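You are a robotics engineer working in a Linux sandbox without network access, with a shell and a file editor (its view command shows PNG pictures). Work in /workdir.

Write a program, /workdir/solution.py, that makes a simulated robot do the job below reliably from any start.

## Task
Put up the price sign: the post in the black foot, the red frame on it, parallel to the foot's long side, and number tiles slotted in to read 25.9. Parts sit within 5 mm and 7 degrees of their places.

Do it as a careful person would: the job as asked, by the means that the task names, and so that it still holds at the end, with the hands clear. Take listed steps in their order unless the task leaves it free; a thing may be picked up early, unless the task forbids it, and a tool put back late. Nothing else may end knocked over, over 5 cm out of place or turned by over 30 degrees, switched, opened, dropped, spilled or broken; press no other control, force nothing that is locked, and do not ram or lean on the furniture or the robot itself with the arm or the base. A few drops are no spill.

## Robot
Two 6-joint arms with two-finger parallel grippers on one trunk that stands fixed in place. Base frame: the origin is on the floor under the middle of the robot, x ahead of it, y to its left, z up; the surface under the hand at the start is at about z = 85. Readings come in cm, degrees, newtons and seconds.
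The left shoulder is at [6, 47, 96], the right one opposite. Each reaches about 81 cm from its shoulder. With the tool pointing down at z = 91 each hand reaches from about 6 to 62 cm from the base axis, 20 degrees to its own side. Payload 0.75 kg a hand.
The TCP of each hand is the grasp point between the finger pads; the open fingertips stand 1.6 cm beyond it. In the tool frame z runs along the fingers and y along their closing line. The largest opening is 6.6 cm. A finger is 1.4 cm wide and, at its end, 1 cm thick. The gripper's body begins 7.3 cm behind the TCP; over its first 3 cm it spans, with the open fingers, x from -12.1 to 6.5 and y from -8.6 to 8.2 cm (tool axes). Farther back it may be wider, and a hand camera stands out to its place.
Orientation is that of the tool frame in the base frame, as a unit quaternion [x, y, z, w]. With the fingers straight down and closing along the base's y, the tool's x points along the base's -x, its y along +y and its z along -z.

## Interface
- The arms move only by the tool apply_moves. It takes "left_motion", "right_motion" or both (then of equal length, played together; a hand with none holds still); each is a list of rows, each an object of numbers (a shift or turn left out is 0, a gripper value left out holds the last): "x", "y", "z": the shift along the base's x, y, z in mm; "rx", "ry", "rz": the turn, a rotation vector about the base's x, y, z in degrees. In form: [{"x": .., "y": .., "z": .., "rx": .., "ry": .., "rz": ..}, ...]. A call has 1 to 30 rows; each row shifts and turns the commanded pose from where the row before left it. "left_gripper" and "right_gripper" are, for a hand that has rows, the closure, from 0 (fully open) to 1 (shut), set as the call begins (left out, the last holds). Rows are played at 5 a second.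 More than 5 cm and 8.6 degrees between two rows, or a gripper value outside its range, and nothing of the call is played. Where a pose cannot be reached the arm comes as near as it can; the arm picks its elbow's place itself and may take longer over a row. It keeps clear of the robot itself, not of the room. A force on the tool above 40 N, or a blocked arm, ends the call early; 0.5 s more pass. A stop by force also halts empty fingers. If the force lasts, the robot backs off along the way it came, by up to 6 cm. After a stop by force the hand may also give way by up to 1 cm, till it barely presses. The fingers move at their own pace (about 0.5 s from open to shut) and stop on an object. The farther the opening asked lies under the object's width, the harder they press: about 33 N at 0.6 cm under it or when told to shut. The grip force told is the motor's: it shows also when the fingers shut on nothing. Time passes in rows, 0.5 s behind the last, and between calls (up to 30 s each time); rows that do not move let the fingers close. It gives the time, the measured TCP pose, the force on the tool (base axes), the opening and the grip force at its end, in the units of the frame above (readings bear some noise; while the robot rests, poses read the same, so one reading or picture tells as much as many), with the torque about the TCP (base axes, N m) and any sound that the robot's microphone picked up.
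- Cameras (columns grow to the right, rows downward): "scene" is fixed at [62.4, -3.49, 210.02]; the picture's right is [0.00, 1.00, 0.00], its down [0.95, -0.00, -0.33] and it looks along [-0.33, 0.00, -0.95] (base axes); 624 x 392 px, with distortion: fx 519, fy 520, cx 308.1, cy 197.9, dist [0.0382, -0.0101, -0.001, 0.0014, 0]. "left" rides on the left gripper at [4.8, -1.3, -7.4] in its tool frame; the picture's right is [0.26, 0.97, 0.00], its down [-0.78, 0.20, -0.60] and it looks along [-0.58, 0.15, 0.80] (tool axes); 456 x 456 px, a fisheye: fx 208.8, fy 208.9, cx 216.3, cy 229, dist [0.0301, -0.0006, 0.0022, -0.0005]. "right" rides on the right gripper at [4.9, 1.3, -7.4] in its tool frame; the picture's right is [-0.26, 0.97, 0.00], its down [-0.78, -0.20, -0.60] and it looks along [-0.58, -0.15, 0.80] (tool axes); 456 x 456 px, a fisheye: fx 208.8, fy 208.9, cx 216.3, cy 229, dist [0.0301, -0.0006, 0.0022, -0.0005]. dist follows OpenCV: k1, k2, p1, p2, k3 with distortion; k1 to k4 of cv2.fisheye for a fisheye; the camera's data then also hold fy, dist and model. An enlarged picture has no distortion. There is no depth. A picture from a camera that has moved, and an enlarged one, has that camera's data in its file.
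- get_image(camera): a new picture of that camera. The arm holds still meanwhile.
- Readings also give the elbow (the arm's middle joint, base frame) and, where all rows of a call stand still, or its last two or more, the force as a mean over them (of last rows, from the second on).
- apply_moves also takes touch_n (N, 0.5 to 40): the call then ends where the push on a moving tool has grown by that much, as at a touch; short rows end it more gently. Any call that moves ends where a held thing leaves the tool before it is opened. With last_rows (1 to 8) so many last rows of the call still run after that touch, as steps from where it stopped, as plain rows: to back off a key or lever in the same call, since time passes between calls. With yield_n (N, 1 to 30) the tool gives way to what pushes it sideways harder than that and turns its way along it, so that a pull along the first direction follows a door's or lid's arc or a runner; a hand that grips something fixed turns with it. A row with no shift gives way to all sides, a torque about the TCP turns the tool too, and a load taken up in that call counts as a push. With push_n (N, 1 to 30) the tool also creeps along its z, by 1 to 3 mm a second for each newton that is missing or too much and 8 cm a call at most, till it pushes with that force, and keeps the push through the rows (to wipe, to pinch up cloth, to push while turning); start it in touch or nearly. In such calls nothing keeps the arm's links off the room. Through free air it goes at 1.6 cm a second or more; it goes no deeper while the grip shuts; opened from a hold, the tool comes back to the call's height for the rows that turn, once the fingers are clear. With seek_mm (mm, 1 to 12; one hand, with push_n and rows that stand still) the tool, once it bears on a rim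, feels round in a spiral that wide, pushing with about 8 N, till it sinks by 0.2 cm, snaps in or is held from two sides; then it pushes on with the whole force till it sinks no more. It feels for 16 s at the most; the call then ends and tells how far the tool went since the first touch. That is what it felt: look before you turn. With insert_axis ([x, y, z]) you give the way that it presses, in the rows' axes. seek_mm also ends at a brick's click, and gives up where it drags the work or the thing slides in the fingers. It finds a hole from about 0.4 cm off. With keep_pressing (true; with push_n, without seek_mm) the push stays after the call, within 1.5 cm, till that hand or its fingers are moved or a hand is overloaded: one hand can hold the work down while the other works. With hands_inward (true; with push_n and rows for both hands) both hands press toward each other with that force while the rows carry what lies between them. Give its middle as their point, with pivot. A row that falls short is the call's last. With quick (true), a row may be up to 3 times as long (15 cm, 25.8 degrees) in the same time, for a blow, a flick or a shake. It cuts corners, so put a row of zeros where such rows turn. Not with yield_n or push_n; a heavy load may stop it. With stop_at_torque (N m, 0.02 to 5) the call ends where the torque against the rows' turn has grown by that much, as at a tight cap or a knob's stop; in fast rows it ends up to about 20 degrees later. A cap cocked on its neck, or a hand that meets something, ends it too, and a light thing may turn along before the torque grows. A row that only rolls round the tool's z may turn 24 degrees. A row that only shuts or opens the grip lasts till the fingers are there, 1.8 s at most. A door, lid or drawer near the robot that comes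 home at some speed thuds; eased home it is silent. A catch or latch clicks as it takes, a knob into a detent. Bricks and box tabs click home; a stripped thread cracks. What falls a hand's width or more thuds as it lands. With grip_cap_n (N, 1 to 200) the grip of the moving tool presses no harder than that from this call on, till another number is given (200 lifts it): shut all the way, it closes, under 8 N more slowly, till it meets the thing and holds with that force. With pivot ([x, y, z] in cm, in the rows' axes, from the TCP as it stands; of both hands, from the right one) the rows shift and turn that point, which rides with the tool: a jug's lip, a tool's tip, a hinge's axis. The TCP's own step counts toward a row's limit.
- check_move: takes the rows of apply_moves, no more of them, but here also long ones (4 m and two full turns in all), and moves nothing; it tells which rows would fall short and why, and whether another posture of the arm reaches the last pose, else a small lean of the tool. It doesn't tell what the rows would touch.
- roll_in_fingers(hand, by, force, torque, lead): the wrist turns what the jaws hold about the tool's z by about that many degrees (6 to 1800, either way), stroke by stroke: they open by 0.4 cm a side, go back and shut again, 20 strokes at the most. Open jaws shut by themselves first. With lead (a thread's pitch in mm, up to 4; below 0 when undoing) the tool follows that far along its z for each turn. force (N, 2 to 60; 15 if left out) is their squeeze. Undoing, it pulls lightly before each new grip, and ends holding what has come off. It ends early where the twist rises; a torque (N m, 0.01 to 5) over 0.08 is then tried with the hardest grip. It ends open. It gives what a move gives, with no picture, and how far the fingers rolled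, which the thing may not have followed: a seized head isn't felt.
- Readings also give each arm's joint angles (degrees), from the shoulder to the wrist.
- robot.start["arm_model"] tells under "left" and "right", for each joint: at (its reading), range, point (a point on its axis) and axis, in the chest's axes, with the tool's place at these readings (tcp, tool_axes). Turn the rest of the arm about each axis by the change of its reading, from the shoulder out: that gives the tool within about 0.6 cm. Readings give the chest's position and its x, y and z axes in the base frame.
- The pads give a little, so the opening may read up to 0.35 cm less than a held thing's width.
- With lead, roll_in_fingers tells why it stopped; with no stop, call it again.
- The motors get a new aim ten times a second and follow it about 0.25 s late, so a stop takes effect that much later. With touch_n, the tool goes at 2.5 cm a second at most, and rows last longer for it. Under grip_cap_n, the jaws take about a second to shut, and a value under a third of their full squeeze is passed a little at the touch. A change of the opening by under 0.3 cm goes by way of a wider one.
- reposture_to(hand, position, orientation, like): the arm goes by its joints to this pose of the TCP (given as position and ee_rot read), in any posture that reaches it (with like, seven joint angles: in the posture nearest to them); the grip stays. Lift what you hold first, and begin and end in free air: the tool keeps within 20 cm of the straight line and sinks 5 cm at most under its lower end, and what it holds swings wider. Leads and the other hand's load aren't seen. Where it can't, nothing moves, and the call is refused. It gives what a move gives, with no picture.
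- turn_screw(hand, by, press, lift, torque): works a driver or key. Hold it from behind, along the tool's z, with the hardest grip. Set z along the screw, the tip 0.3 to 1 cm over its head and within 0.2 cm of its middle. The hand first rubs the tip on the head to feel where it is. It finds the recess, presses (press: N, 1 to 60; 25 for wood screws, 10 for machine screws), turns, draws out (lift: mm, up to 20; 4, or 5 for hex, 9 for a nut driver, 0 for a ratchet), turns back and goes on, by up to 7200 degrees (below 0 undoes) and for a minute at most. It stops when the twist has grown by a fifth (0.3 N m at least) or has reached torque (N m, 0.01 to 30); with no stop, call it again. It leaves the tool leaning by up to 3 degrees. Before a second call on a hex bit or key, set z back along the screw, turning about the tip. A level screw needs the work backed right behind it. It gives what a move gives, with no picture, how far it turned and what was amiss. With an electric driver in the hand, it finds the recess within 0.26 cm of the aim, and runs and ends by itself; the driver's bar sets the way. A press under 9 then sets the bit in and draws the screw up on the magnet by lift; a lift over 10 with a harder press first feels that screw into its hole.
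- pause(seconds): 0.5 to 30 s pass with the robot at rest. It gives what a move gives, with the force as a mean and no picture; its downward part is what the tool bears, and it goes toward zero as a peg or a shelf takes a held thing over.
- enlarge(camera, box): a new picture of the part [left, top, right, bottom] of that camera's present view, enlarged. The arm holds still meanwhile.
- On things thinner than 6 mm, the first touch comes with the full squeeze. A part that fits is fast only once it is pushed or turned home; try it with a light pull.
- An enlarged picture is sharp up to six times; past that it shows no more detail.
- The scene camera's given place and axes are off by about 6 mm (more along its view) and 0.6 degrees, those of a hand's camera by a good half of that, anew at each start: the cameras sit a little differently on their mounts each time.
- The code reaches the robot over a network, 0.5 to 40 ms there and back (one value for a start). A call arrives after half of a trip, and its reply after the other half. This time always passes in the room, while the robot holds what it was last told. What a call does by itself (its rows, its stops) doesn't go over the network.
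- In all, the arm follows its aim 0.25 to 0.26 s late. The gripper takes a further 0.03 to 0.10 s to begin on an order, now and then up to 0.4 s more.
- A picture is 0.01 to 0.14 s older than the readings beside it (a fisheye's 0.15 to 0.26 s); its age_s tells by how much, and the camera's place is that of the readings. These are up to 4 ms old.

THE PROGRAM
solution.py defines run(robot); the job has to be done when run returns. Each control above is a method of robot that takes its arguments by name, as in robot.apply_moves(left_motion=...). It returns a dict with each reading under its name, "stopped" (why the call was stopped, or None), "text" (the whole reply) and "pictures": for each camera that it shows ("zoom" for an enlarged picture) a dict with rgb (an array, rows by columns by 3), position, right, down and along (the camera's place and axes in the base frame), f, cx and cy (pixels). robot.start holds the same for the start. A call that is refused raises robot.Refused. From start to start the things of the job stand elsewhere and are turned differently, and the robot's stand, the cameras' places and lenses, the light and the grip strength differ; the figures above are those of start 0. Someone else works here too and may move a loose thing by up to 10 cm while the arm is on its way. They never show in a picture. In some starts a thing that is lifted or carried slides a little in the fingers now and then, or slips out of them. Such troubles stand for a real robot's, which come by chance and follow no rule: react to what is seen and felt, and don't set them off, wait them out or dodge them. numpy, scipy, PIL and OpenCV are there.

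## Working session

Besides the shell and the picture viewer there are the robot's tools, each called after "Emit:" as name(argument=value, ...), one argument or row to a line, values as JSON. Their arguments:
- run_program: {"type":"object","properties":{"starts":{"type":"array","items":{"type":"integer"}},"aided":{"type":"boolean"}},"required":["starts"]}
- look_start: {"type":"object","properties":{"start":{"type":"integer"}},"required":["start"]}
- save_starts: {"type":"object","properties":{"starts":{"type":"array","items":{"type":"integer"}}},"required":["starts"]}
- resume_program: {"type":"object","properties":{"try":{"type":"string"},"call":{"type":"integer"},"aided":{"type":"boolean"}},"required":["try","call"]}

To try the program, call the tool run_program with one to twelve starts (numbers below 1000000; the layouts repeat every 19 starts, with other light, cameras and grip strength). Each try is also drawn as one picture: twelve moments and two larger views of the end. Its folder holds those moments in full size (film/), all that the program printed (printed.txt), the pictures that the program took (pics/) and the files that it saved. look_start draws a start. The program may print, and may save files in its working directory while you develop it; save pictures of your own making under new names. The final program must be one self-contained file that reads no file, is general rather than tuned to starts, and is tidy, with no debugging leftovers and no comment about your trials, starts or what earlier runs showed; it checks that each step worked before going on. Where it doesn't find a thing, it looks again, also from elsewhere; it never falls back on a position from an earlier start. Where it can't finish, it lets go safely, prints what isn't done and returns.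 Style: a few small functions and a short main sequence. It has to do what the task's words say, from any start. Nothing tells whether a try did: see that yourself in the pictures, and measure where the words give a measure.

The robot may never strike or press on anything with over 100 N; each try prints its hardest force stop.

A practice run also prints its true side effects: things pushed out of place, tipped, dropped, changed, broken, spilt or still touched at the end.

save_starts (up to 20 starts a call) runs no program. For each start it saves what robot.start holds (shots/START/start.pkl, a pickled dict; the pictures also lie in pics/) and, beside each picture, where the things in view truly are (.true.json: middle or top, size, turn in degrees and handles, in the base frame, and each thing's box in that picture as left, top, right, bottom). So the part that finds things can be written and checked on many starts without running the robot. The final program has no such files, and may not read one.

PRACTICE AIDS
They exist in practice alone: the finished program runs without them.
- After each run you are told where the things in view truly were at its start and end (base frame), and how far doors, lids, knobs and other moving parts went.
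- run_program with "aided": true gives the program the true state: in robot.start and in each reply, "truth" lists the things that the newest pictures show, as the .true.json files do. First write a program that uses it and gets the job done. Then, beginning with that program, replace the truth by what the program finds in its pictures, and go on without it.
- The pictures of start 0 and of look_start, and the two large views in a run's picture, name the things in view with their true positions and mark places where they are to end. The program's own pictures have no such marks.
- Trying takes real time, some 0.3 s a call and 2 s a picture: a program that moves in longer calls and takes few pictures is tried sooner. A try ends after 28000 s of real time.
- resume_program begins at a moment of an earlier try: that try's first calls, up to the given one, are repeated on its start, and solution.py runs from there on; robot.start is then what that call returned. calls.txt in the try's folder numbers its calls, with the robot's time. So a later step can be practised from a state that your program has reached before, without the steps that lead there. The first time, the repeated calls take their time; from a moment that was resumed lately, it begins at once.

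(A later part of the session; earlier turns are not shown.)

```bash
cd /workdir && cat src/d_arm.py src/e_find.py
```

```text
# ---------------------------------------------------------------- the arms

UPPER_ARM, FOREARM, WRIST_TO_TCP, FULL_OPENING = 30.58, 30.0, 20.0, 6.6
LIMITS = np.array([[-170, -80, 18, -171, 5, -171], [170, 79, 160, 171, 121, 171]])
FRICTION = np.array([0.3, 0.65, 0.4, 0.2, 0.25, 0.3])  # degrees by which friction holds each joint back
ERRORS = np.array([1.2, 0.6, 0.6, 3.5, 2, 2.5] + [0.7, 0.7, 0.3] + [0.2, 0.2, 0.3, 0.4, 0.4, 0.4])  # joints, base, tool
SCATTER = np.array([0.3, 0.3, 0.3, 0.6, 0.6, 0.6])  # what those errors leave unexplained
EASE = (1, 0.8, 0.6, 0.42, 0.28, 0.17, 0.09, 0.04, 0.01, 0, 0)
TRAVEL_HEIGHT = 107.5


class Trouble(Exception):
    """A step did not work."""


def tool(heading, tilt):
    """Fingers down, raised by tilt towards the heading; the camera is on the side that they point away from."""
    return turn(z=heading) @ turn(y=180 - tilt)


def forward(joints):
    """The tool's pose from the shoulder, for swing, lean and elbow, then the wrist's roll, bend and spin."""
    swing, lean, elbow, roll, bend, spin = joints
    return (turn(z=swing) @ turn(y=lean) @ shift(z=UPPER_ARM) @ turn(y=elbow) @ shift(z=FOREARM)
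            @ turn(z=roll) @ turn(y=bend) @ turn(z=spin) @ shift(z=WRIST_TO_TCP))


def wrist_of(poses):
    return poses[..., :3, 3] - WRIST_TO_TCP * poses[..., :3, 2]


def backward(poses, least_elbow=0.0):
    """The joint angles for one or many tool poses from the shoulder; the arm points at what is too far for it."""
    x, y, z = wrist_of(poses).T
    cosine = (x * x + y * y + z * z - UPPER_ARM ** 2 - FOREARM ** 2) / (2 * UPPER_ARM * FOREARM)
    elbow = np.arccos(np.clip(cosine, -1, np.cos(np.radians(least_elbow))))
    lean = np.arctan2(np.hypot(x, y), z) - np.arctan2(FOREARM * np.sin(elbow), UPPER_ARM + FOREARM * np.cos(elbow))
    swing = np.arctan2(y, x)
    m = Rotation.from_euler("ZY", np.stack([swing, lean + elbow], -1)).inv().as_matrix() @ poses[..., :3, :3]
    return np.degrees(np.stack([swing, lean, elbow, np.arctan2(m[..., 1, 2], m[..., 0, 2]),
                                np.arccos(np.clip(m[..., 2, 2], -1, 1)), np.arctan2(m[..., 2, 1], -m[..., 2, 0])], -1))


def finger_poses(opening):
    return [shift(x=0.3) @ turn(z=angle) @ shift(y=max(opening, 0.0) / 2) for angle in (0, 180)]


def misfit(pose, goal):
    """How far a pose is from a goal, in cm; height counts less, and a degree as 0.05 cm."""
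    return np.linalg.norm(np.r_[(pose - goal)[:3, 3] * [1, 1, 0.3], 0.05 * to_vector(inverse(goal) @ pose)[3:]])


def camera_pose(data):
    pose = shift(*data["position"])
    pose[:3, :3] = Rotation.from_matrix(np.array([data["right"], data["down"], data["along"]]).T).as_matrix()
    return pose


def zoom_box(picture, points):
    """The box of a whole picture whose enlargement shows the points."""
    local = apply(inverse(picture.camera.world), points)
    flat = np.clip(local[:, :2] / np.maximum(local[:, 2:], 0.1), -1.7, 1.7)
    half = max(np.ptp(flat, axis=0).max() / 2, picture.size[0] / picture.focal[0] / 12)
    middle = (flat.min(axis=0) + flat.max(axis=0)) / 2
    pixels = picture.project(np.array([[*(middle + half * np.array(signs)), 1]
                                       for signs in itertools.product((-1, 1), (-1, 1))]))
    low = np.clip([pixels[:2, 0].max(), pixels[::2, 1].max()], 0, picture.size - 30)
    high = np.clip([pixels[2:, 0].min(), pixels[1::2, 1].min()], low + 30, picture.size)
    return [int(value) for value in (*low, *high)]


class Camera(Body):
    """A camera whose place, on its parent, can be corrected by fitting."""

    def __init__(self, robot, name, parent=None):
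        super().__init__(name, pose=camera_pose(robot.start["pictures"][name]))
        self.ride_on(parent)
        self.robot, self.first = robot, Picture(robot.start["pictures"][name], self)

    def whole(self):
        return Picture(self.robot.get_image(camera=self.name)["pictures"][self.name], self)

    def zoom(self, points):
        return Picture(self.robot.enlarge(camera=self.name, box=zoom_box(self.first, points))["pictures"]["zoom"], self)


class Arm:
    """An arm that learns the errors of its readings.

    model is the tool as the joints and the learnt errors give it, hand is the tool as the camera last found it,
    and grip carries what is held.
    """

    def __init__(self, robot, side):
        self.robot, self.side = robot, side
        self.shoulder = shift(6, 47 if side == "left" else -47, 96)
        self.errors, self.covariance = np.zeros(len(ERRORS)), np.diag(ERRORS ** 2)
        self.model = Body("model")
        self.hand = Body("hand", PALM, self.model, home=np.eye(4))
        self.grip = Body("grip", None, self.hand)
        self.fingers = [Body("finger", FINGER, self.hand) for _ in range(2)]
        self.bodies, self.held, self.width = [self.hand, *self.fingers], None, 0.0
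        self.read(robot.start)
        self.aims, self.way = self.joints, np.zeros(6)
        self.camera = Camera(robot, side, self.hand)

    def read(self, reply):
        pose = shift(*reply[self.side + "_position"])
        pose[:3, :3] = Rotation.from_quat(reply[self.side + "_ee_rot"]).as_matrix()
        self.joints, self.opening = backward(inverse(self.shoulder) @ pose), reply[self.side + "_gripper_width"]
        self.model.pose = self.pose_at(self.joints, self.errors)
        for finger, finger_pose in zip(self.fingers, finger_poses(self.opening)):
            finger.pose = finger_pose

    def pose_at(self, joints, errors):
        return shift(*errors[6:9]) @ self.shoulder @ forward(joints + errors[:6]) @ from_vector(errors[9:])

    def from_shoulder(self, poses):
        return (inverse(shift(*self.errors[6:9]) @ self.shoulder) @ np.asarray(poses)
                @ inverse(from_vector(self.errors[9:]) @ self.hand.pose))

    def joints_for(self, poses):
        return backward(self.from_shoulder(poses), LIMITS[0, 2] + 4) - self.errors[:6]

    def slopes(self):
        """How the hand moves, in its own axes, with each of the errors."""
        return np.array([to_vector(inverse(self.model.pose) @ self.pose_at(self.joints, self.errors + nudge)) / 0.01
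                         for nudge in 0.01 * np.eye(len(ERRORS))]).T

    def doubt(self):
        """The covariance of the hand's pose, in its own axes."""
        slopes = self.slopes()
        return slopes @ self.covariance @ slopes.T + np.diag(SCATTER ** 2)

    def learn(self):
        """Put what the camera has found, if it has looked, down to the errors (a Kalman step)."""
        miss, slopes = to_vector(self.hand.pose), self.slopes()
        if miss.any():
            gain = self.covariance @ slopes.T @ inverse(self.doubt())
            self.errors = self.errors + gain @ miss
            self.covariance = self.covariance - gain @ slopes @ self.covariance
            self.model.pose, self.hand.pose = self.pose_at(self.joints, self.errors), np.eye(4)

    def strain(self, poses):
        """0 for hand poses that are easy, 1 at the edge of what the arm does well."""
        span = np.linalg.norm(wrist_of(self.from_shoulder(poses)), axis=-1)
        swing, lean, _, roll, bend, spin = self.joints_for(poses).T
        return np.max([0 * span, (span - 50) / 8.3, (32 - span) / 10, (lean - 60) / 17, (35 - bend) / 20,
                       (bend - 100) / 18.5, (np.abs(roll) - 110) / 55, (np.abs(spin) - 130) / 35,
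                       (np.abs(swing) - 75) / 20], axis=0)

    def play(self, path, stride=4.0):
        """Lead the joints' aims along a path and let the arm come to rest."""
        rows = []
        for aims in np.clip(path, *LIMITS):
            start, end = forward(self.aims), forward(aims)
            step = np.r_[(end - start)[:3, 3], to_vector(end @ inverse(start))[3:]]
            count = int(max(np.linalg.norm(step[:3]) / stride, np.linalg.norm(step[3:]) / 8)) + 1
            row = np.r_[10 * step[:3], step[3:]] / count
            rows += [dict(zip(("x", "y", "z", "rx", "ry", "rz"), row.tolist()))] * count
            self.aims, self.way = aims, np.clip(self.way + wrap(aims - self.aims) / FRICTION, -1, 1)
        rows += [{"x": 0.0}] * 2
        for first in range(0, len(rows), 30):
            if reason := self.send(motion=rows[first:first + 30]):
                raise Trouble(f"the {self.side} arm stopped: {reason}")

    def send(self, **orders):
        """Give the arm its orders; tell why it stopped, if it did."""
        reply = self.robot.apply_moves(**{f"{self.side}_{name}": order for name, order in orders.items()})
        self.read(reply)
        reason = reply["stopped"] or ("out of reach" if "out of reach" in reply["text"] else None)
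        if reason:
            self.aims = self.joints
        return reason

    def rest(self):
        self.read(self.robot.pause(seconds=0.5))

    def set_opening(self, opening):
        self.send(motion=[{"x": 0.0}] * 3, gripper=float(np.clip(1 - opening / FULL_OPENING, 0, 1)))

    def grips_well(self):
        """Whether the fingers stand as far apart as the part is wide, less the pads' give."""
        return abs(self.opening - self.width + 0.1) < 0.25

    def raised(self, joints):
        """The joint angles that lift hand and load clear of everything, drawn in as far as the reach asks."""
        corners = apply(inverse(self.hand.world), corners_of(self.bodies + ([self.held] if self.held else [])))
        for _ in range(2):
            pose = self.pose_at(joints, self.errors) @ self.hand.pose
            pose = shift(z=max(0.0, TRAVEL_HEIGHT - apply(pose, corners)[:, 2].min())) @ pose
            wrist = wrist_of(self.from_shoulder(pose))
            excess = max(0.0, np.hypot(*wrist[:2]) - np.sqrt(max(58.5 ** 2 - wrist[2] ** 2, 400)))
            change = wrap(self.joints_for(shift(*(-excess * unit(wrist[:2]))) @ pose) - joints)
            joints = np.clip(joints + change, LIMITS[0] + 2, LIMITS[1] - 2)
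        return joints

    def route(self, goal):
        """The joint angles along a way to the goal that leads over everything, with the wrist going straight."""
        ends = self.raised(self.joints), self.raised(self.joints_for(goal))
        way = np.linspace(*ends, int(np.abs(ends[1] - ends[0]).max() / 5) + 2)
        for joints, wrist in zip(way, np.linspace(*(wrist_of(forward(end)) for end in ends), len(way))):
            joints[:3] = backward(shift(*wrist) @ shift(z=WRIST_TO_TCP))[:3]
        return [*map(self.raised, way), self.joints_for(goal)]

    def travel(self, goal):
        self.learn()
        self.play(self.route(goal), stride=2.0 if self.held else 4.0)

    def lead(self, way):
        """By how much the joints' aims have to lead them once they move the given way."""
        return wrap(self.aims - self.joints) + (way - self.way) * FRICTION

    def come_down(self, goal, rise=1.0, within=0.2, tries=8):
        """Come down on a goal nearby from rise above it, again and again till it is met.

        Each joint takes a run-up the same way, so friction holds it back alike and a miss can be added to its aim.
        """
        path = self.joints_for([shift(z=rise * part) @ goal for part in EASE])
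        way = np.where(wrap(path[-1] - path[0]) < 0, -1, 1)
        run_up = [path[0] - part * way * (2 * FRICTION + 0.4) for part in (1, 1, 0.6, 0.3)]
        lead, gap = self.lead(way), np.inf
        for _ in range(tries):
            self.lift(max(0.0, goal[2, 3] + rise - self.hand.world[2, 3]), stride=1.0)
            self.play(np.vstack([run_up, path]) + lead, stride=2.0)
            if misfit(self.hand.world, goal) < within:
                break
            last, gap = gap, np.linalg.norm((self.hand.world - goal)[:3, 3])
            if (self.hand.world - goal)[2, 3] > 1.5 or gap > max(0.7, 0.7 * last):
                raise Trouble(f"something is in the way of the {self.side} hand")
            lead += 0.8 * wrap(path[-1] - self.joints)

    def follow(self, poses):
        """Lead the hand from where it is through the poses; joints that turn back first take up their friction."""
        path = self.joints_for([self.hand.world, *poses])
        change = wrap(path[:3][-1] - path[0])
        self.play(path + self.lead(np.where(np.abs(change) > 0.1, np.sign(change), self.way)))

    def lift(self, height, stride=0.5):
        """Move the hand straight up, or down."""
        count = int(np.ceil(abs(height) / stride))
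        if count:
            self.follow([shift(z=height * (k + 1) / count) @ self.hand.world for k in range(count)])

    def sink(self, height):
        """Lower the hand till something stops it, about height below, and take the pressure off; tell what is left."""
        floor, lag = self.hand.world[2, 3] - height, 0.0
        while height > -0.6 and lag < 1.8:
            step, start = np.clip(height + 0.1, 0.4, 1.2), height
            self.lift(-step, stride=0.25)
            height = self.hand.world[2, 3] - floor
            lag += step - (start - height)
            if start - height < 0.15 and (lag > 0.8 or height < 0.3):
                break
        self.play([backward(shift(z=max(lag, 0.0)) @ forward(self.aims))])
        return height


# ---------------------------------------------------------------- finding parts on the bench

CELL = 0.4
AREA = np.stack(np.meshgrid(np.arange(10, 80, CELL), np.arange(-60, 55, CELL), indexing="ij"), -1)


def from_above(picture, height):
    """The logarithmic colours of the AREA's cells, for things of that height."""
    pixels = picture.pixels(np.c_[AREA.reshape(-1, 2), np.full(AREA[..., 0].size, BENCH + height)])
    return picture.shades(pixels.reshape(AREA.shape))


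def bare_patch(picture, corners):
    """The least and the greatest x and y between which the bench is bare round the parts' corners."""
    low, high, shades = corners[:, :2].min(axis=0), corners[:, :2].max(axis=0), from_above(picture, 0)
    warmth, light, among = shades[..., 0] - shades[..., 2], shades.sum(axis=2), (AREA > low) & (AREA < high)
    bright = among.all(axis=2) & (light > np.median(light[among.all(axis=2)]))
    covered = np.abs(warmth - np.median(warmth[bright])) > 0.13
    for axis, places in enumerate((AREA[:, 0, 0], AREA[0, :, 1])):
        blocked = places[np.average(covered, axis=1 - axis, weights=among[..., 1 - axis]) > 0.25]
        low[axis] = max(blocked[blocked < low[axis] - 1.5], default=low[axis])
        high[axis] = min(blocked[blocked > high[axis] + 3 * axis], default=high[axis])
    return low, high


def likeness(shades, colour):
    """How much logarithmic colours look red, yellow, grey or black beside those of the bench, 0 to 1."""
    light = shades.sum(axis=-1)
    red, green, blue = np.moveaxis(shades - np.median(shades[light > np.median(light)], axis=0), -1, 0)
    if np.allclose(colour, RED):
        return np.clip((red - green - 0.2) / 0.4, 0, 1)
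    if np.allclose(colour, YELLOW):
        return np.clip((2.5 * green - 1.5 * red - blue) / 0.6, 0, 1)
    if np.allclose(colour, PLAIN):
        return np.clip((blue - red) / 0.3, 0, 1)
    return np.clip((blue - 2 * red - 0.3) / 0.6, 0, 1) * (red - green < 0.2)


def likely_pose(picture, root, bodies, rest, bare):
    """The best place on the bench for root in that resting pose, by its colour and those of the bodies on it."""
    layers = []
    for shape, middle in {FOOT: 1.0, FRAME: 3.5, TILE: 5.0, POST: 1.6}.items():
        corners = np.array([apply(rest @ inverse(root.world) @ body.world, shape.corners)
                            for body in bodies if body.shape is shape])
        if len(corners) and (shape is not POST or root.shape is POST):
            height = min(corners[..., 2].min() + middle, corners[..., 2].max())
            layer = likeness(from_above(picture, height), shape.colour)
            layers.append((cv2.GaussianBlur(layer, (0, 0), 0.8), corners))
    yaws = np.arange(0, 360, 4)
    scores = np.zeros((len(yaws), *AREA.shape[:2]))
    for score, yaw in zip(scores, yaws):
        for layer, corners in layers:
            inside = np.zeros((81, 81), np.uint8)
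            for outline in np.rint(apply(turn(z=yaw), corners)[..., 1::-1] / CELL + 40).astype(np.int32):
                cv2.fillConvexPoly(inside, cv2.convexHull(outline), 1)
            ring = (cv2.distanceTransform(1 - inside, cv2.DIST_L2, 3) < 2 / CELL) & (inside == 0)
            score += cv2.filter2D(layer, -1, inside / inside.sum() - ring / ring.sum())
    if bare:
        scores -= 0.3 * ((AREA < bare[0]) | (AREA > bare[1])).any(axis=2)
    turned, row, column = np.unravel_index(scores.argmax(), scores.shape)
    return shift(*AREA[row, column], BENCH) @ turn(z=yaws[turned]) @ rest


PRICE = "259"
DIGITS = {"2": "00 3c 7e 66 66 66 0e 0c 1c 38 30 70 7e 7e",  # rows of eight dots
          "5": "00 7e 7e 60 60 7e 6e 06 06 66 66 7e 7e 3c",
          "9": "00 3c 7e 66 66 66 76 7e 36 06 66 76 7e 3c"}


def front_patch(picture, body, x, y, z, size):
    """The logarithmic colours on a rectangle of a body's front, as seen from the front."""
    xs, zs = np.meshgrid(np.linspace(*x, size[0]), np.linspace(*z[::-1], size[1]))
    pixels = picture.pixels(apply(body.world, np.c_[xs.ravel(), np.full(xs.size, y), zs.ravel()]))
    return picture.shades(pixels.reshape(*xs.shape, 2))


def resemblance(picture, tile, digit):
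    """How well the front of a tile matches a digit, up to 1."""
    dots = np.unpackbits(np.frombuffer(bytes.fromhex(DIGITS[digit]), np.uint8)).reshape(-1, 8)
    pattern = cv2.resize(dots.astype(np.float32), (25, 42))
    ink = -front_patch(picture, tile, (-1.5, 1.5), -0.2, (1.8, 6.5), (31, 48))[..., :2].mean(axis=2)
    return cv2.matchTemplate(ink, pattern, cv2.TM_CCOEFF_NORMED).max()


def shows_yen(picture, frame):
    """Whether the yellow currency sign is seen at one of the frame's ends."""
    red, green, blue = np.moveaxis(front_patch(picture, frame, (-8.4, 8.4), 0, (3.4, 7.2), (120, 28)), -1, 0)
    yellow = (green - blue > 0.45) & (red - green < 0.45)
    return max(yellow[:, :20].mean(), yellow[:, -20:].mean()) > 0.08
```

```bash
cd /workdir && cat src/f_bench.py src/g_plan.py
```

```text
# ---------------------------------------------------------------- what is known of the bench, and looking at it

SLIP = [0.6, 0.015, 0.6, 0.6, 4, 0.5]  # how far a held part may have moved in the fingers
GREAT_SLIP = [1.2, 0.015, 1.2, 0.6, 20, 0.5]  # the same, after a knock
PLAY = {POST: [0, 0, 0, 1.1, 1.1, 0], FRAME: [0, 0, 0, 1, 1, 2.5]}  # how far a part may lean in its seat
STRAY = [0.7, 0.3, 0.7, 4, 4, 4]  # how far a fallen part may be from lying flat where it was seen
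NO_MATCH = 0.45  # the share of a part's edges that a picture may show by chance
NOWHERE = Body("nowhere", pose=shift(z=-1e3))  # carries a part that is lost


class Bench:
    """The arms and the parts, as far as they are known.

    bare is the free patch of the bench, digits are the price's tiles, facing is the frame's turn on the foot,
    and errand holds the seats that the part in hand may go to and the one that it came from.
    """

    def __init__(self, robot):
        self.arms, self.scene = [Arm(robot, "left"), Arm(robot, "right")], Camera(robot, "scene")
        self.foot, self.frame, self.holder = Body("foot", FOOT), Body("frame", FRAME), Body("holder", HOLDER)
        self.post = Body("post", POST, self.holder, shift(*POST_POCKET, 0.6))
        self.tiles = [Body("tile", TILE, self.holder, shift(x, y, 0.6)) for x, y in POCKETS]
        self.parts = [self.foot, self.frame, self.holder, self.post, *self.tiles]
        self.bodies = self.parts + self.arms[0].bodies + self.arms[1].bodies
        self.bare, self.digits, self.facing, self.errand, self.setbacks = None, [], 0, None, 0
        self.scene.home, self.random = self.scene.pose, np.random.default_rng(0)

    def on(self, *bases):
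        return [part for part in self.parts if part.rides_on(bases)]

    def in_place(self, part):
        return part.root is self.foot and part.home is not None

    def loose(self, base):
        """The play of the parts on a base; the post stands upright till it bears the frame."""
        if lies(base):
            return {base: STRAY}
        return {part: PLAY[part.shape] for part in (self.post, self.frame) if self.post.root is self.frame.root is base}

    def whims(self, size):
        """Random extra costs, so that after a setback other ways are tried."""
        return self.random.uniform(0, 0.1 * self.setbacks, size)

    def other(self, arm):
        return self.arms[arm is self.arms[0]]


def calibrate(arm):
    """Find how the hand's camera sits, by the open fingers before two backgrounds."""
    camera, tips = arm.camera, apply(arm.hand.world, [[0.3, -4, 0], [0.3, 4, 0]])
    pictures = [camera.first, camera.whole(), camera.zoom(around(tips, 1.8))]
    brightest = np.maximum(pictures[0].rgb, pictures[1].rgb)
    outlines = Picture({**camera.first.data, "rgb": np.maximum(brightest, 0.3 * np.percentile(brightest, 90))}, camera)
    best_fit([outlines], arm.fingers, {camera: [0.3, 0.3, 0.3, 0.35, 0.35, 0.35]}, arm.fingers)
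    fit(pictures, arm.fingers, {camera: [0.1, 0.1, 0.1, 0.2, 0.2, 0.2]}, search=False)


def park(arm):
    """Tuck the hand in before its shoulder, out of the scene camera's way."""
    side = np.sign(arm.shoulder[1, 3])
    goal = shift(19, 49 * side, 112) @ tool(90 * side, 0)
    if misfit(arm.hand.world, goal) > 4:
        arm.travel(goal)


def guesses(bench, whole, root):
    """The poses to try for a part: where it was last seen, then where its colours put it, lying or upright."""
    last, stands = root.pose, root is not bench.post
    if bench.bare and stands:
        yield last
    for rest in ([LYING[root.shape]] if bench.bare and root.shape in LYING else []) + [np.eye(4)] * stands:
        root.pose = likely_pose(whole, root, bench.on(root), rest, bench.bare)
        yield turned_round(root) if bench.bare and root.pose[:3, 0] @ last[:3, 0] < 0 else root.pose


def find(bench, whole, root):
    """Find a part, with what it carries, on the bench in a camera's picture; tell how well it matches."""
    bodies, before = bench.on(root), poses_of([root, bench.scene])
    found = [(NO_MATCH, before)]
    for root.pose in guesses(bench, whole, root):
        close = whole.camera.zoom(corners_of(bodies, 4.5))
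        free = {root: STRAY if lies(root) else [1, 1, 0, 0, 0, 4], bench.scene: [0, 0, 1.5, 0, 0, 0]}
        share = best_fit([close], bodies, free, bench.bodies)
        if root is bench.frame and lies(root):
            tell_sides(close, root)
        for root.pose in [root.pose] if bench.bare else [root.pose, turned_round(root)]:
            found.append(((share + agreement([close], [root], bench.bodies)) / 2, poses_of(free)))
        restore(before)
        if found[-1][0] > 0.9:
            break
    return keep_best(found)


def search(bench, whole, root):
    """Look for a part in the scene's picture and, while the match is poor, from each free hand over the bench."""
    found = [(find(bench, whole, root), poses_of([root]))]
    for arm in bench.arms:
        if keep_best(found) < 0.78 and not arm.held:
            others = [part for part in bench.parts if part.root in bench.parts and part.root is not root]
            arm.travel(shift(27, arm.shoulder[1, 3] / 3, 113) @ tool(0, 20))
            arm.rest()
            near = arm.camera.whole()
            best_fit([near], others, {arm.hand: arm.doubt()}, bench.bodies)
            found.append((find(bench, near, root), poses_of([root])))
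            park(arm)
    if keep_best(found) <= NO_MATCH:
        raise Trouble(f"the {root.name} is not found")


def tell_sides(picture, frame):
    """Tell which way round the frame lies, by its inner edges and by the currency sign."""
    found, ends = [], (np.eye(4), shift(z=7.7) @ turn(y=180))
    for frame.pose in [pose @ end for pose in (frame.pose, turned_round(frame)) for end in ends]:
        best_fit([picture], [frame], {frame: STRAY}, [], tries=3)
        face_is_right = shows_yen(picture, frame) == (frame.pose[2, 1] < 0)
        found.append((agreement([picture], [frame], inner=True) + face_is_right, poses_of([frame])))
    keep_best(found)


def turned_round(part):
    """The pose in which a part, or the holder's set of tiles, covers the same ground end for end."""
    return part.pose @ shift(x=3.8 * (part.shape is HOLDER)) @ turn(z=180)


def survey(bench):
    """With the arms aside, find everything that stands on the bench."""
    for arm in bench.arms:
        park(arm)
    whole = bench.scene.whole()
    for part in bench.parts:
        if part.parent is None:
            search(bench, whole, part)
    bench.bare = bench.bare or bare_patch(whole, corners_of(bench.parts))


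def locate(bench, arm, base):
    """Correct the arm's hand by a whole picture of the base and what lies round it."""
    picture, free = arm.camera.whole(), {arm.hand: arm.doubt(), **bench.loose(base)}
    expected = poses_of(free)
    fit([picture], [part for part in bench.parts if part.root in bench.parts], free, bench.bodies)
    if best_fit([picture], bench.on(base), free, bench.bodies) < 0.5:
        restore(expected)
        raise Trouble(f"the {base.name} is not where it was")
    return picture


def look(bench, arm, base, focus):
    """Locate the hand, then refine it by a close picture of the focus, which is returned."""
    arm.rest()
    pictures = [locate(bench, arm, base), arm.camera.zoom(focus)]
    fit(pictures, bench.on(base), {arm.hand: arm.doubt(), **bench.loose(base)}, bench.bodies, search=False)
    return pictures[-1]


def look_at_load(bench, arm, seat):
    """Find with both hands' cameras how the held part lies to its seat."""
    watcher, part, base = bench.other(arm), arm.held, bench.on(seat.root)
    arm.rest()
    pictures = [locate(bench, watcher, seat.root), arm.camera.whole()]
    hand, grip = {arm.hand: arm.doubt()}, {arm.grip: SLIP}
    expected, found = poses_of([arm.hand, arm.grip]), []
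    for steps in ([(pictures, [*base, part, *arm.fingers], hand)],
                  [(pictures, [*base, *arm.fingers], hand), (pictures, [part], grip)],
                  [(pictures[1:], [part], grip), (pictures, [*base, part, *arm.fingers], hand)]):
        restore(expected)
        for step in steps:
            fit(*step, bench.bodies)
        fit(pictures, [*base, part], hand | grip, bench.bodies, search=False)
        found.append((min(agreement(pictures, bodies, bench.bodies) for bodies in (base, [part])), poses_of(expected)))
        if found[-1][0] > 0.75:
            break
    keep_best(found)
    focus = np.vstack([around(apply(seat.world, [0, 0, seat.depth]), 3.5), corners_of([part], 0.5)])
    pictures += [watcher.camera.zoom(focus), arm.camera.zoom(focus)]
    free = hand | grip | {watcher.hand: watcher.doubt()} | bench.loose(seat.root)
    fit(pictures, [*base, part], free, bench.bodies, search=False)
    for slip, judges, needed in ((SLIP, pictures[2:3], 0.85), (GREAT_SLIP, pictures, 0.7)):
        if agreement(judges, [part], bench.bodies) < needed:
            best_fit(pictures, [part], {arm.grip: slip}, bench.bodies, tries=8)
            arm.grip.home = in_plane(arm.grip.pose)
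            fit(pictures, [*base, part], free, bench.bodies, search=False)


def in_plane(pose):
    """What is left of a pose in the hand once it is confined to the plane between the pads."""
    return from_vector(to_vector(pose) * [1, 0, 1, 0, 1, 0])


# ---------------------------------------------------------------- choosing grasps, viewpoints and the foot's place

def pinches(spots, tilts):
    """Hand poses, in a part's axes, whose pads meet at the spots (x, z, heading)."""
    return np.array([shift(x, 0, z) @ tool(heading, tilt) @ shift(-0.3, 0, -0.9)
                     for x, z, heading in spots for tilt in tilts])


def pinches_from_above(shape, spots):
    """Hand poses for a part that lies on either face, at spots (x, z, heading) in the axes of its resting pose."""
    poses = inverse(LYING[shape]) @ pinches(spots, range(-20, 55, 10))
    return np.vstack([poses, turn(z=180) @ poses])


SIDES = (0, 90, 180, 270)
EASY, TOO_HARD = 0.3, 1.3
WIDTHS = {FOOT: (2.7, 2.7, 0), POST: (1.6, 1.6, 0), FRAME: (0, 1.15, 3), TILE: (0, 0.4, 0)}  # gripped along x, y, z
GRASPS = {FOOT: pinches([(0, 2.8, heading) for heading in SIDES], range(0, 50, 5)),
          POST: pinches([(0, 9.0, heading) for heading in SIDES], range(20, 65, 5)),
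          FRAME: pinches([(x, 5.3, heading) for x in (-7.1, -1.1, 3.66, 8.2) for heading in (0, 180)], range(0, 75, 5)),
          TILE: pinches([(-0.6, 5.7, 0), (0.6, 5.7, 180)], range(10, 55, 5))}
RESCUES = {POST: pinches_from_above(POST, [(4, 0.9, 0), (4, 0.9, 180)]),
           FRAME: pinches_from_above(FRAME, [(x, 2.5, heading) for x in (-3.3, 3.3) for heading in (0, 180)])}


def width_of(part, grasp):
    return np.abs(grasp[:3, 1]) @ WIDTHS[part.shape]


class Seat(Body):
    """Where a part belongs; it goes in by depth if it is lined up within slack."""

    def __init__(self, parent, pose, depth=0.0, slack=0.3):
        super().__init__("seat", None, parent, pose)
        self.depth, self.slack = depth, slack

    def above(self, height):
        return shift(z=height) @ self.world @ shift(z=self.depth)

    def take(self, part):
        part.parent, part.pose, part.home = self.parent, self.pose, self.pose if self.parent else None


def seats_of(bench, part):
    """The seats that would do for a part: the post fits four ways round."""
    if part is bench.post:
        return [Seat(bench.foot, shift(z=1.2) @ turn(z=side), 2.6, 0.2) for side in SIDES]
    if part is bench.frame:
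        return [Seat(bench.post, turn(z=bench.facing - yaw_of(bench.post.pose)) @ shift(z=8.65), 2.35, 0.1)]
    return [Seat(bench.frame, shift(SLOTS[bench.digits.index(part)], 0, 3), 4.7, 0.1)]


def next_part(bench):
    """The post, the frame, then the tiles from the far end, so that the hand need not reach over one."""
    def nearness(tile):
        arm = min(bench.arms, key=lambda arm: np.linalg.norm((arm.shoulder - bench.holder.world)[:3, 3]))
        return -np.linalg.norm((arm.shoulder - seats_of(bench, tile)[0].world)[:3, 3])

    order = [bench.post, bench.frame, *sorted(bench.digits, key=nearness)]
    return next((part for part in order if not bench.in_place(part)), None)


def hand_at(pose, opening):
    palm = Body("hand", PALM, pose=pose)
    return [palm] + [Body("finger", FINGER, palm, finger) for finger in finger_poses(opening)]


def fits(bench, part, pose, grasp):
    """Whether there is room for a hand that holds the part at that pose."""
    palm, *fingers = hand_at(pose @ grasp, width_of(part, grasp) + 1.5)
    others = [other for other in bench.parts if not other.rides_on([part])]
    x, _, z = corners_of([palm]).T
    return ((z > BENCH + np.clip(7 + x - bench.bare[1][0], 2.5, 10)).all()
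            and all(gap_between(palm, other) > 0.35 for other in [Body("part", part.shape, pose=pose), *others])
            and all(gap_between(finger, other) > 0.05 for finger in fingers for other in others))


def efforts(bench, part, grasps, seat):
    """For each arm and grasp, how hard it is to take the part up and to bring it to the seat."""
    stations = np.array([part.world, shift(z=4) @ part.world, seat.world, seat.above(2)])
    poses = stations[:, None] @ grasps
    downward = -poses[..., 2, 2]
    price = 0.003 * np.abs(np.degrees(np.arccos(downward[0].clip(-1, 1))) - 30) + 0.015 * np.abs(grasps[:, 0, 3])
    strains = np.array([arm.strain(poses.reshape(-1, 4, 4)).reshape(downward.shape).max(axis=0) for arm in bench.arms])
    return np.where(downward.min(axis=0) > -0.1, strains ** 4 + price, np.inf)


def choose_grasp(bench, part, seats, limit=1.2 * TOO_HARD):
    """The easiest way to bring a part to a seat with room for the hand: its effort, arm, grasp and seat."""
    grasps = (RESCUES if lies(part) else GRASPS)[part.shape]
    if lies(part):
        grasps = grasps[grasps[:, 1, 2] * part.world[2, 1] < 0]
    table = np.array([efforts(bench, part, grasps, seat) for seat in seats])
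    order = np.argsort(table + bench.whims(table.shape), axis=None)
    for seat, arm, grasp in zip(*np.unravel_index(order[table.flat[order] <= limit], table.shape)):
        if all(fits(bench, part, pose, grasps[grasp]) for pose in (part.world, seats[seat].world)):
            return table[seat, arm, grasp], bench.arms[arm], grasps[grasp], seats[seat]
    raise Trouble(f"no hand can bring the {part.name} to its place")


def between(start, end, share):
    """A pose on the way from one place on the bench to another."""
    return shift(*(share * (end - start)[:3, 3])) @ start @ turn(z=share * yaw_of(inverse(start) @ end))


def has_room(bench, part, place):
    """Whether the part can stand at the place; the foot, which is too heavy to lift, has to slide there."""
    way = [between(part.pose, place, share) for share in (0.25, 0.5, 0.75) if part is bench.foot] + [place]
    return all(gap_between(Body("ghost", part.shape, pose=pose), other) > (0.8 if part is bench.foot else 2.5)
               for pose in way for other in bench.parts if other.parent is None and other is not part)


def moves_of(bench, part, distances, angles):
    """Moves of a part to places nearby on the bare bench, each with a price, the cheapest first."""
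    start, moves = part.root.pose, [(0.0, [])]
    here = shift(*start[:3, 3])
    for distance, angle in itertools.product(distances, sorted({*angles, *np.negative(angles)})):
        long_drag = part is bench.foot and (distance > 4 or abs(angle) > 26)
        price = 0.45 + distance / 70 + abs(angle) / 600 + 0.5 * long_drag
        for heading in range(0, 360, 30) if distance else [0]:
            place = here @ turn(z=heading) @ shift(x=distance) @ turn(z=angle - heading) @ inverse(here) @ start
            corners = apply(place, part.shape.corners)[:, :2]
            overhang = max((bench.bare[0] - corners).max(), 0.0)
            if overhang < 2 and (corners < bench.bare[1] - 1.5).all():
                moves.append((price + 0.3 * overhang, [(part, place)]))
    return sorted(moves, key=lambda option: option[0])


def rehearse(bench, moves, limit, given=None):
    """The greatest effort in building the sign after some moves on the bench; the given part is taken to be no work.

    A fallen frame may go on the post the wrong way round for the tiles, at a price: it can be turned afterwards.
    """
    before, worst, fallen = poses_of(bench.parts), EASY, lies(bench.frame)
    try:
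        if given:
            given.pose = NOWHERE.pose
        for part, place in moves:
            if not has_room(bench, part, place):
                return np.inf
            effort, _, _, seat = choose_grasp(bench, part, [Seat(None, place)], limit)
            worst = max(worst, effort)
            seat.take(part)
        while part := next_part(bench):
            seats = seats_of(bench, part)
            effort, _, _, seat = (0, None, None, seats[0]) if part is given else choose_grasp(bench, part, seats, limit)
            worst = max(worst, effort)
            seat.take(part)
        return worst
    except Trouble:
        return max(worst, limit) + 1 if fallen and bench.in_place(bench.frame) else np.inf
    finally:
        restore(before)


def plan_sign(bench):
    """Choose the sign's facing, and the moves of frame and foot on the bench after which the arms reach best."""
    foot, frame = bench.foot, bench.frame
    foot_moves = moves_of(bench, foot, () if bench.post.root is foot else (0, 4, 8, 12), (0, 13, 26, 45, 65, 85))
    frame_moves = moves_of(bench, frame, (0, 12) if frame.root is frame else (13, 19), range(0, 181, 30))
    least, best = 4.0, None
    for (price, foot_move), bench.facing in itertools.product(foot_moves, (0, 180)):
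        bound = price + EASY < least and rehearse(bench, foot_move, min(least - price, TOO_HARD), given=frame)
        for extra, frame_move in frame_moves if bound else ():
            if price + extra + bound >= least:
                break
            cost = price + extra + rehearse(bench, frame_move + foot_move, min(least - price - extra, TOO_HARD))
            if cost < least:
                least, best = cost, (bench.facing, frame_move + foot_move)
    if best is None:
        raise Trouble("the arms cannot reach the sign")
    bench.facing, moves = best
    return moves


def can_go(bench, arm, goal):
    """Whether the open hand is clear of everything at the goal, and of the other hand on the way there."""
    def keeps_off(pose, bodies, margin):
        return all(gap_between(a, b) > margin for a in hand_at(pose, FULL_OPENING) for b in bodies)

    other = bench.other(arm)
    return (corners_of(hand_at(goal, FULL_OPENING))[:, 2].min() > BENCH + 12
            and keeps_off(goal, bench.parts + other.bodies, 4)
            and all(keeps_off(arm.pose_at(joints, arm.errors), other.bodies + bench.on(other.grip), 2.5)
                    for joints in arm.route(goal)[::-1]))


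def go_and_see(bench, arms, point, headings, tilts):
    """Bring a hand to look at the point, about along one of the headings."""
    options = []
    for heading, aside, tilt, distance in itertools.product(headings, range(-60, 61, 10), tilts, (16, 21, 26)):
        pose = shift(*point) @ tool(heading + aside, tilt) @ shift(z=-distance)
        cost = (aside / 50) ** 2 + distance / 30 + 3 * bench.whims(None)
        options += [(cost + max(arm.strain(pose), 0.5) ** 2, arm, pose) for arm in arms]
    for _, arm, pose in sorted(options, key=lambda option: option[0]):
        if can_go(bench, arm, pose):
            arm.set_opening(FULL_OPENING)
            arm.travel(pose)
            return arm
    raise Trouble("there is no place to look from")
```

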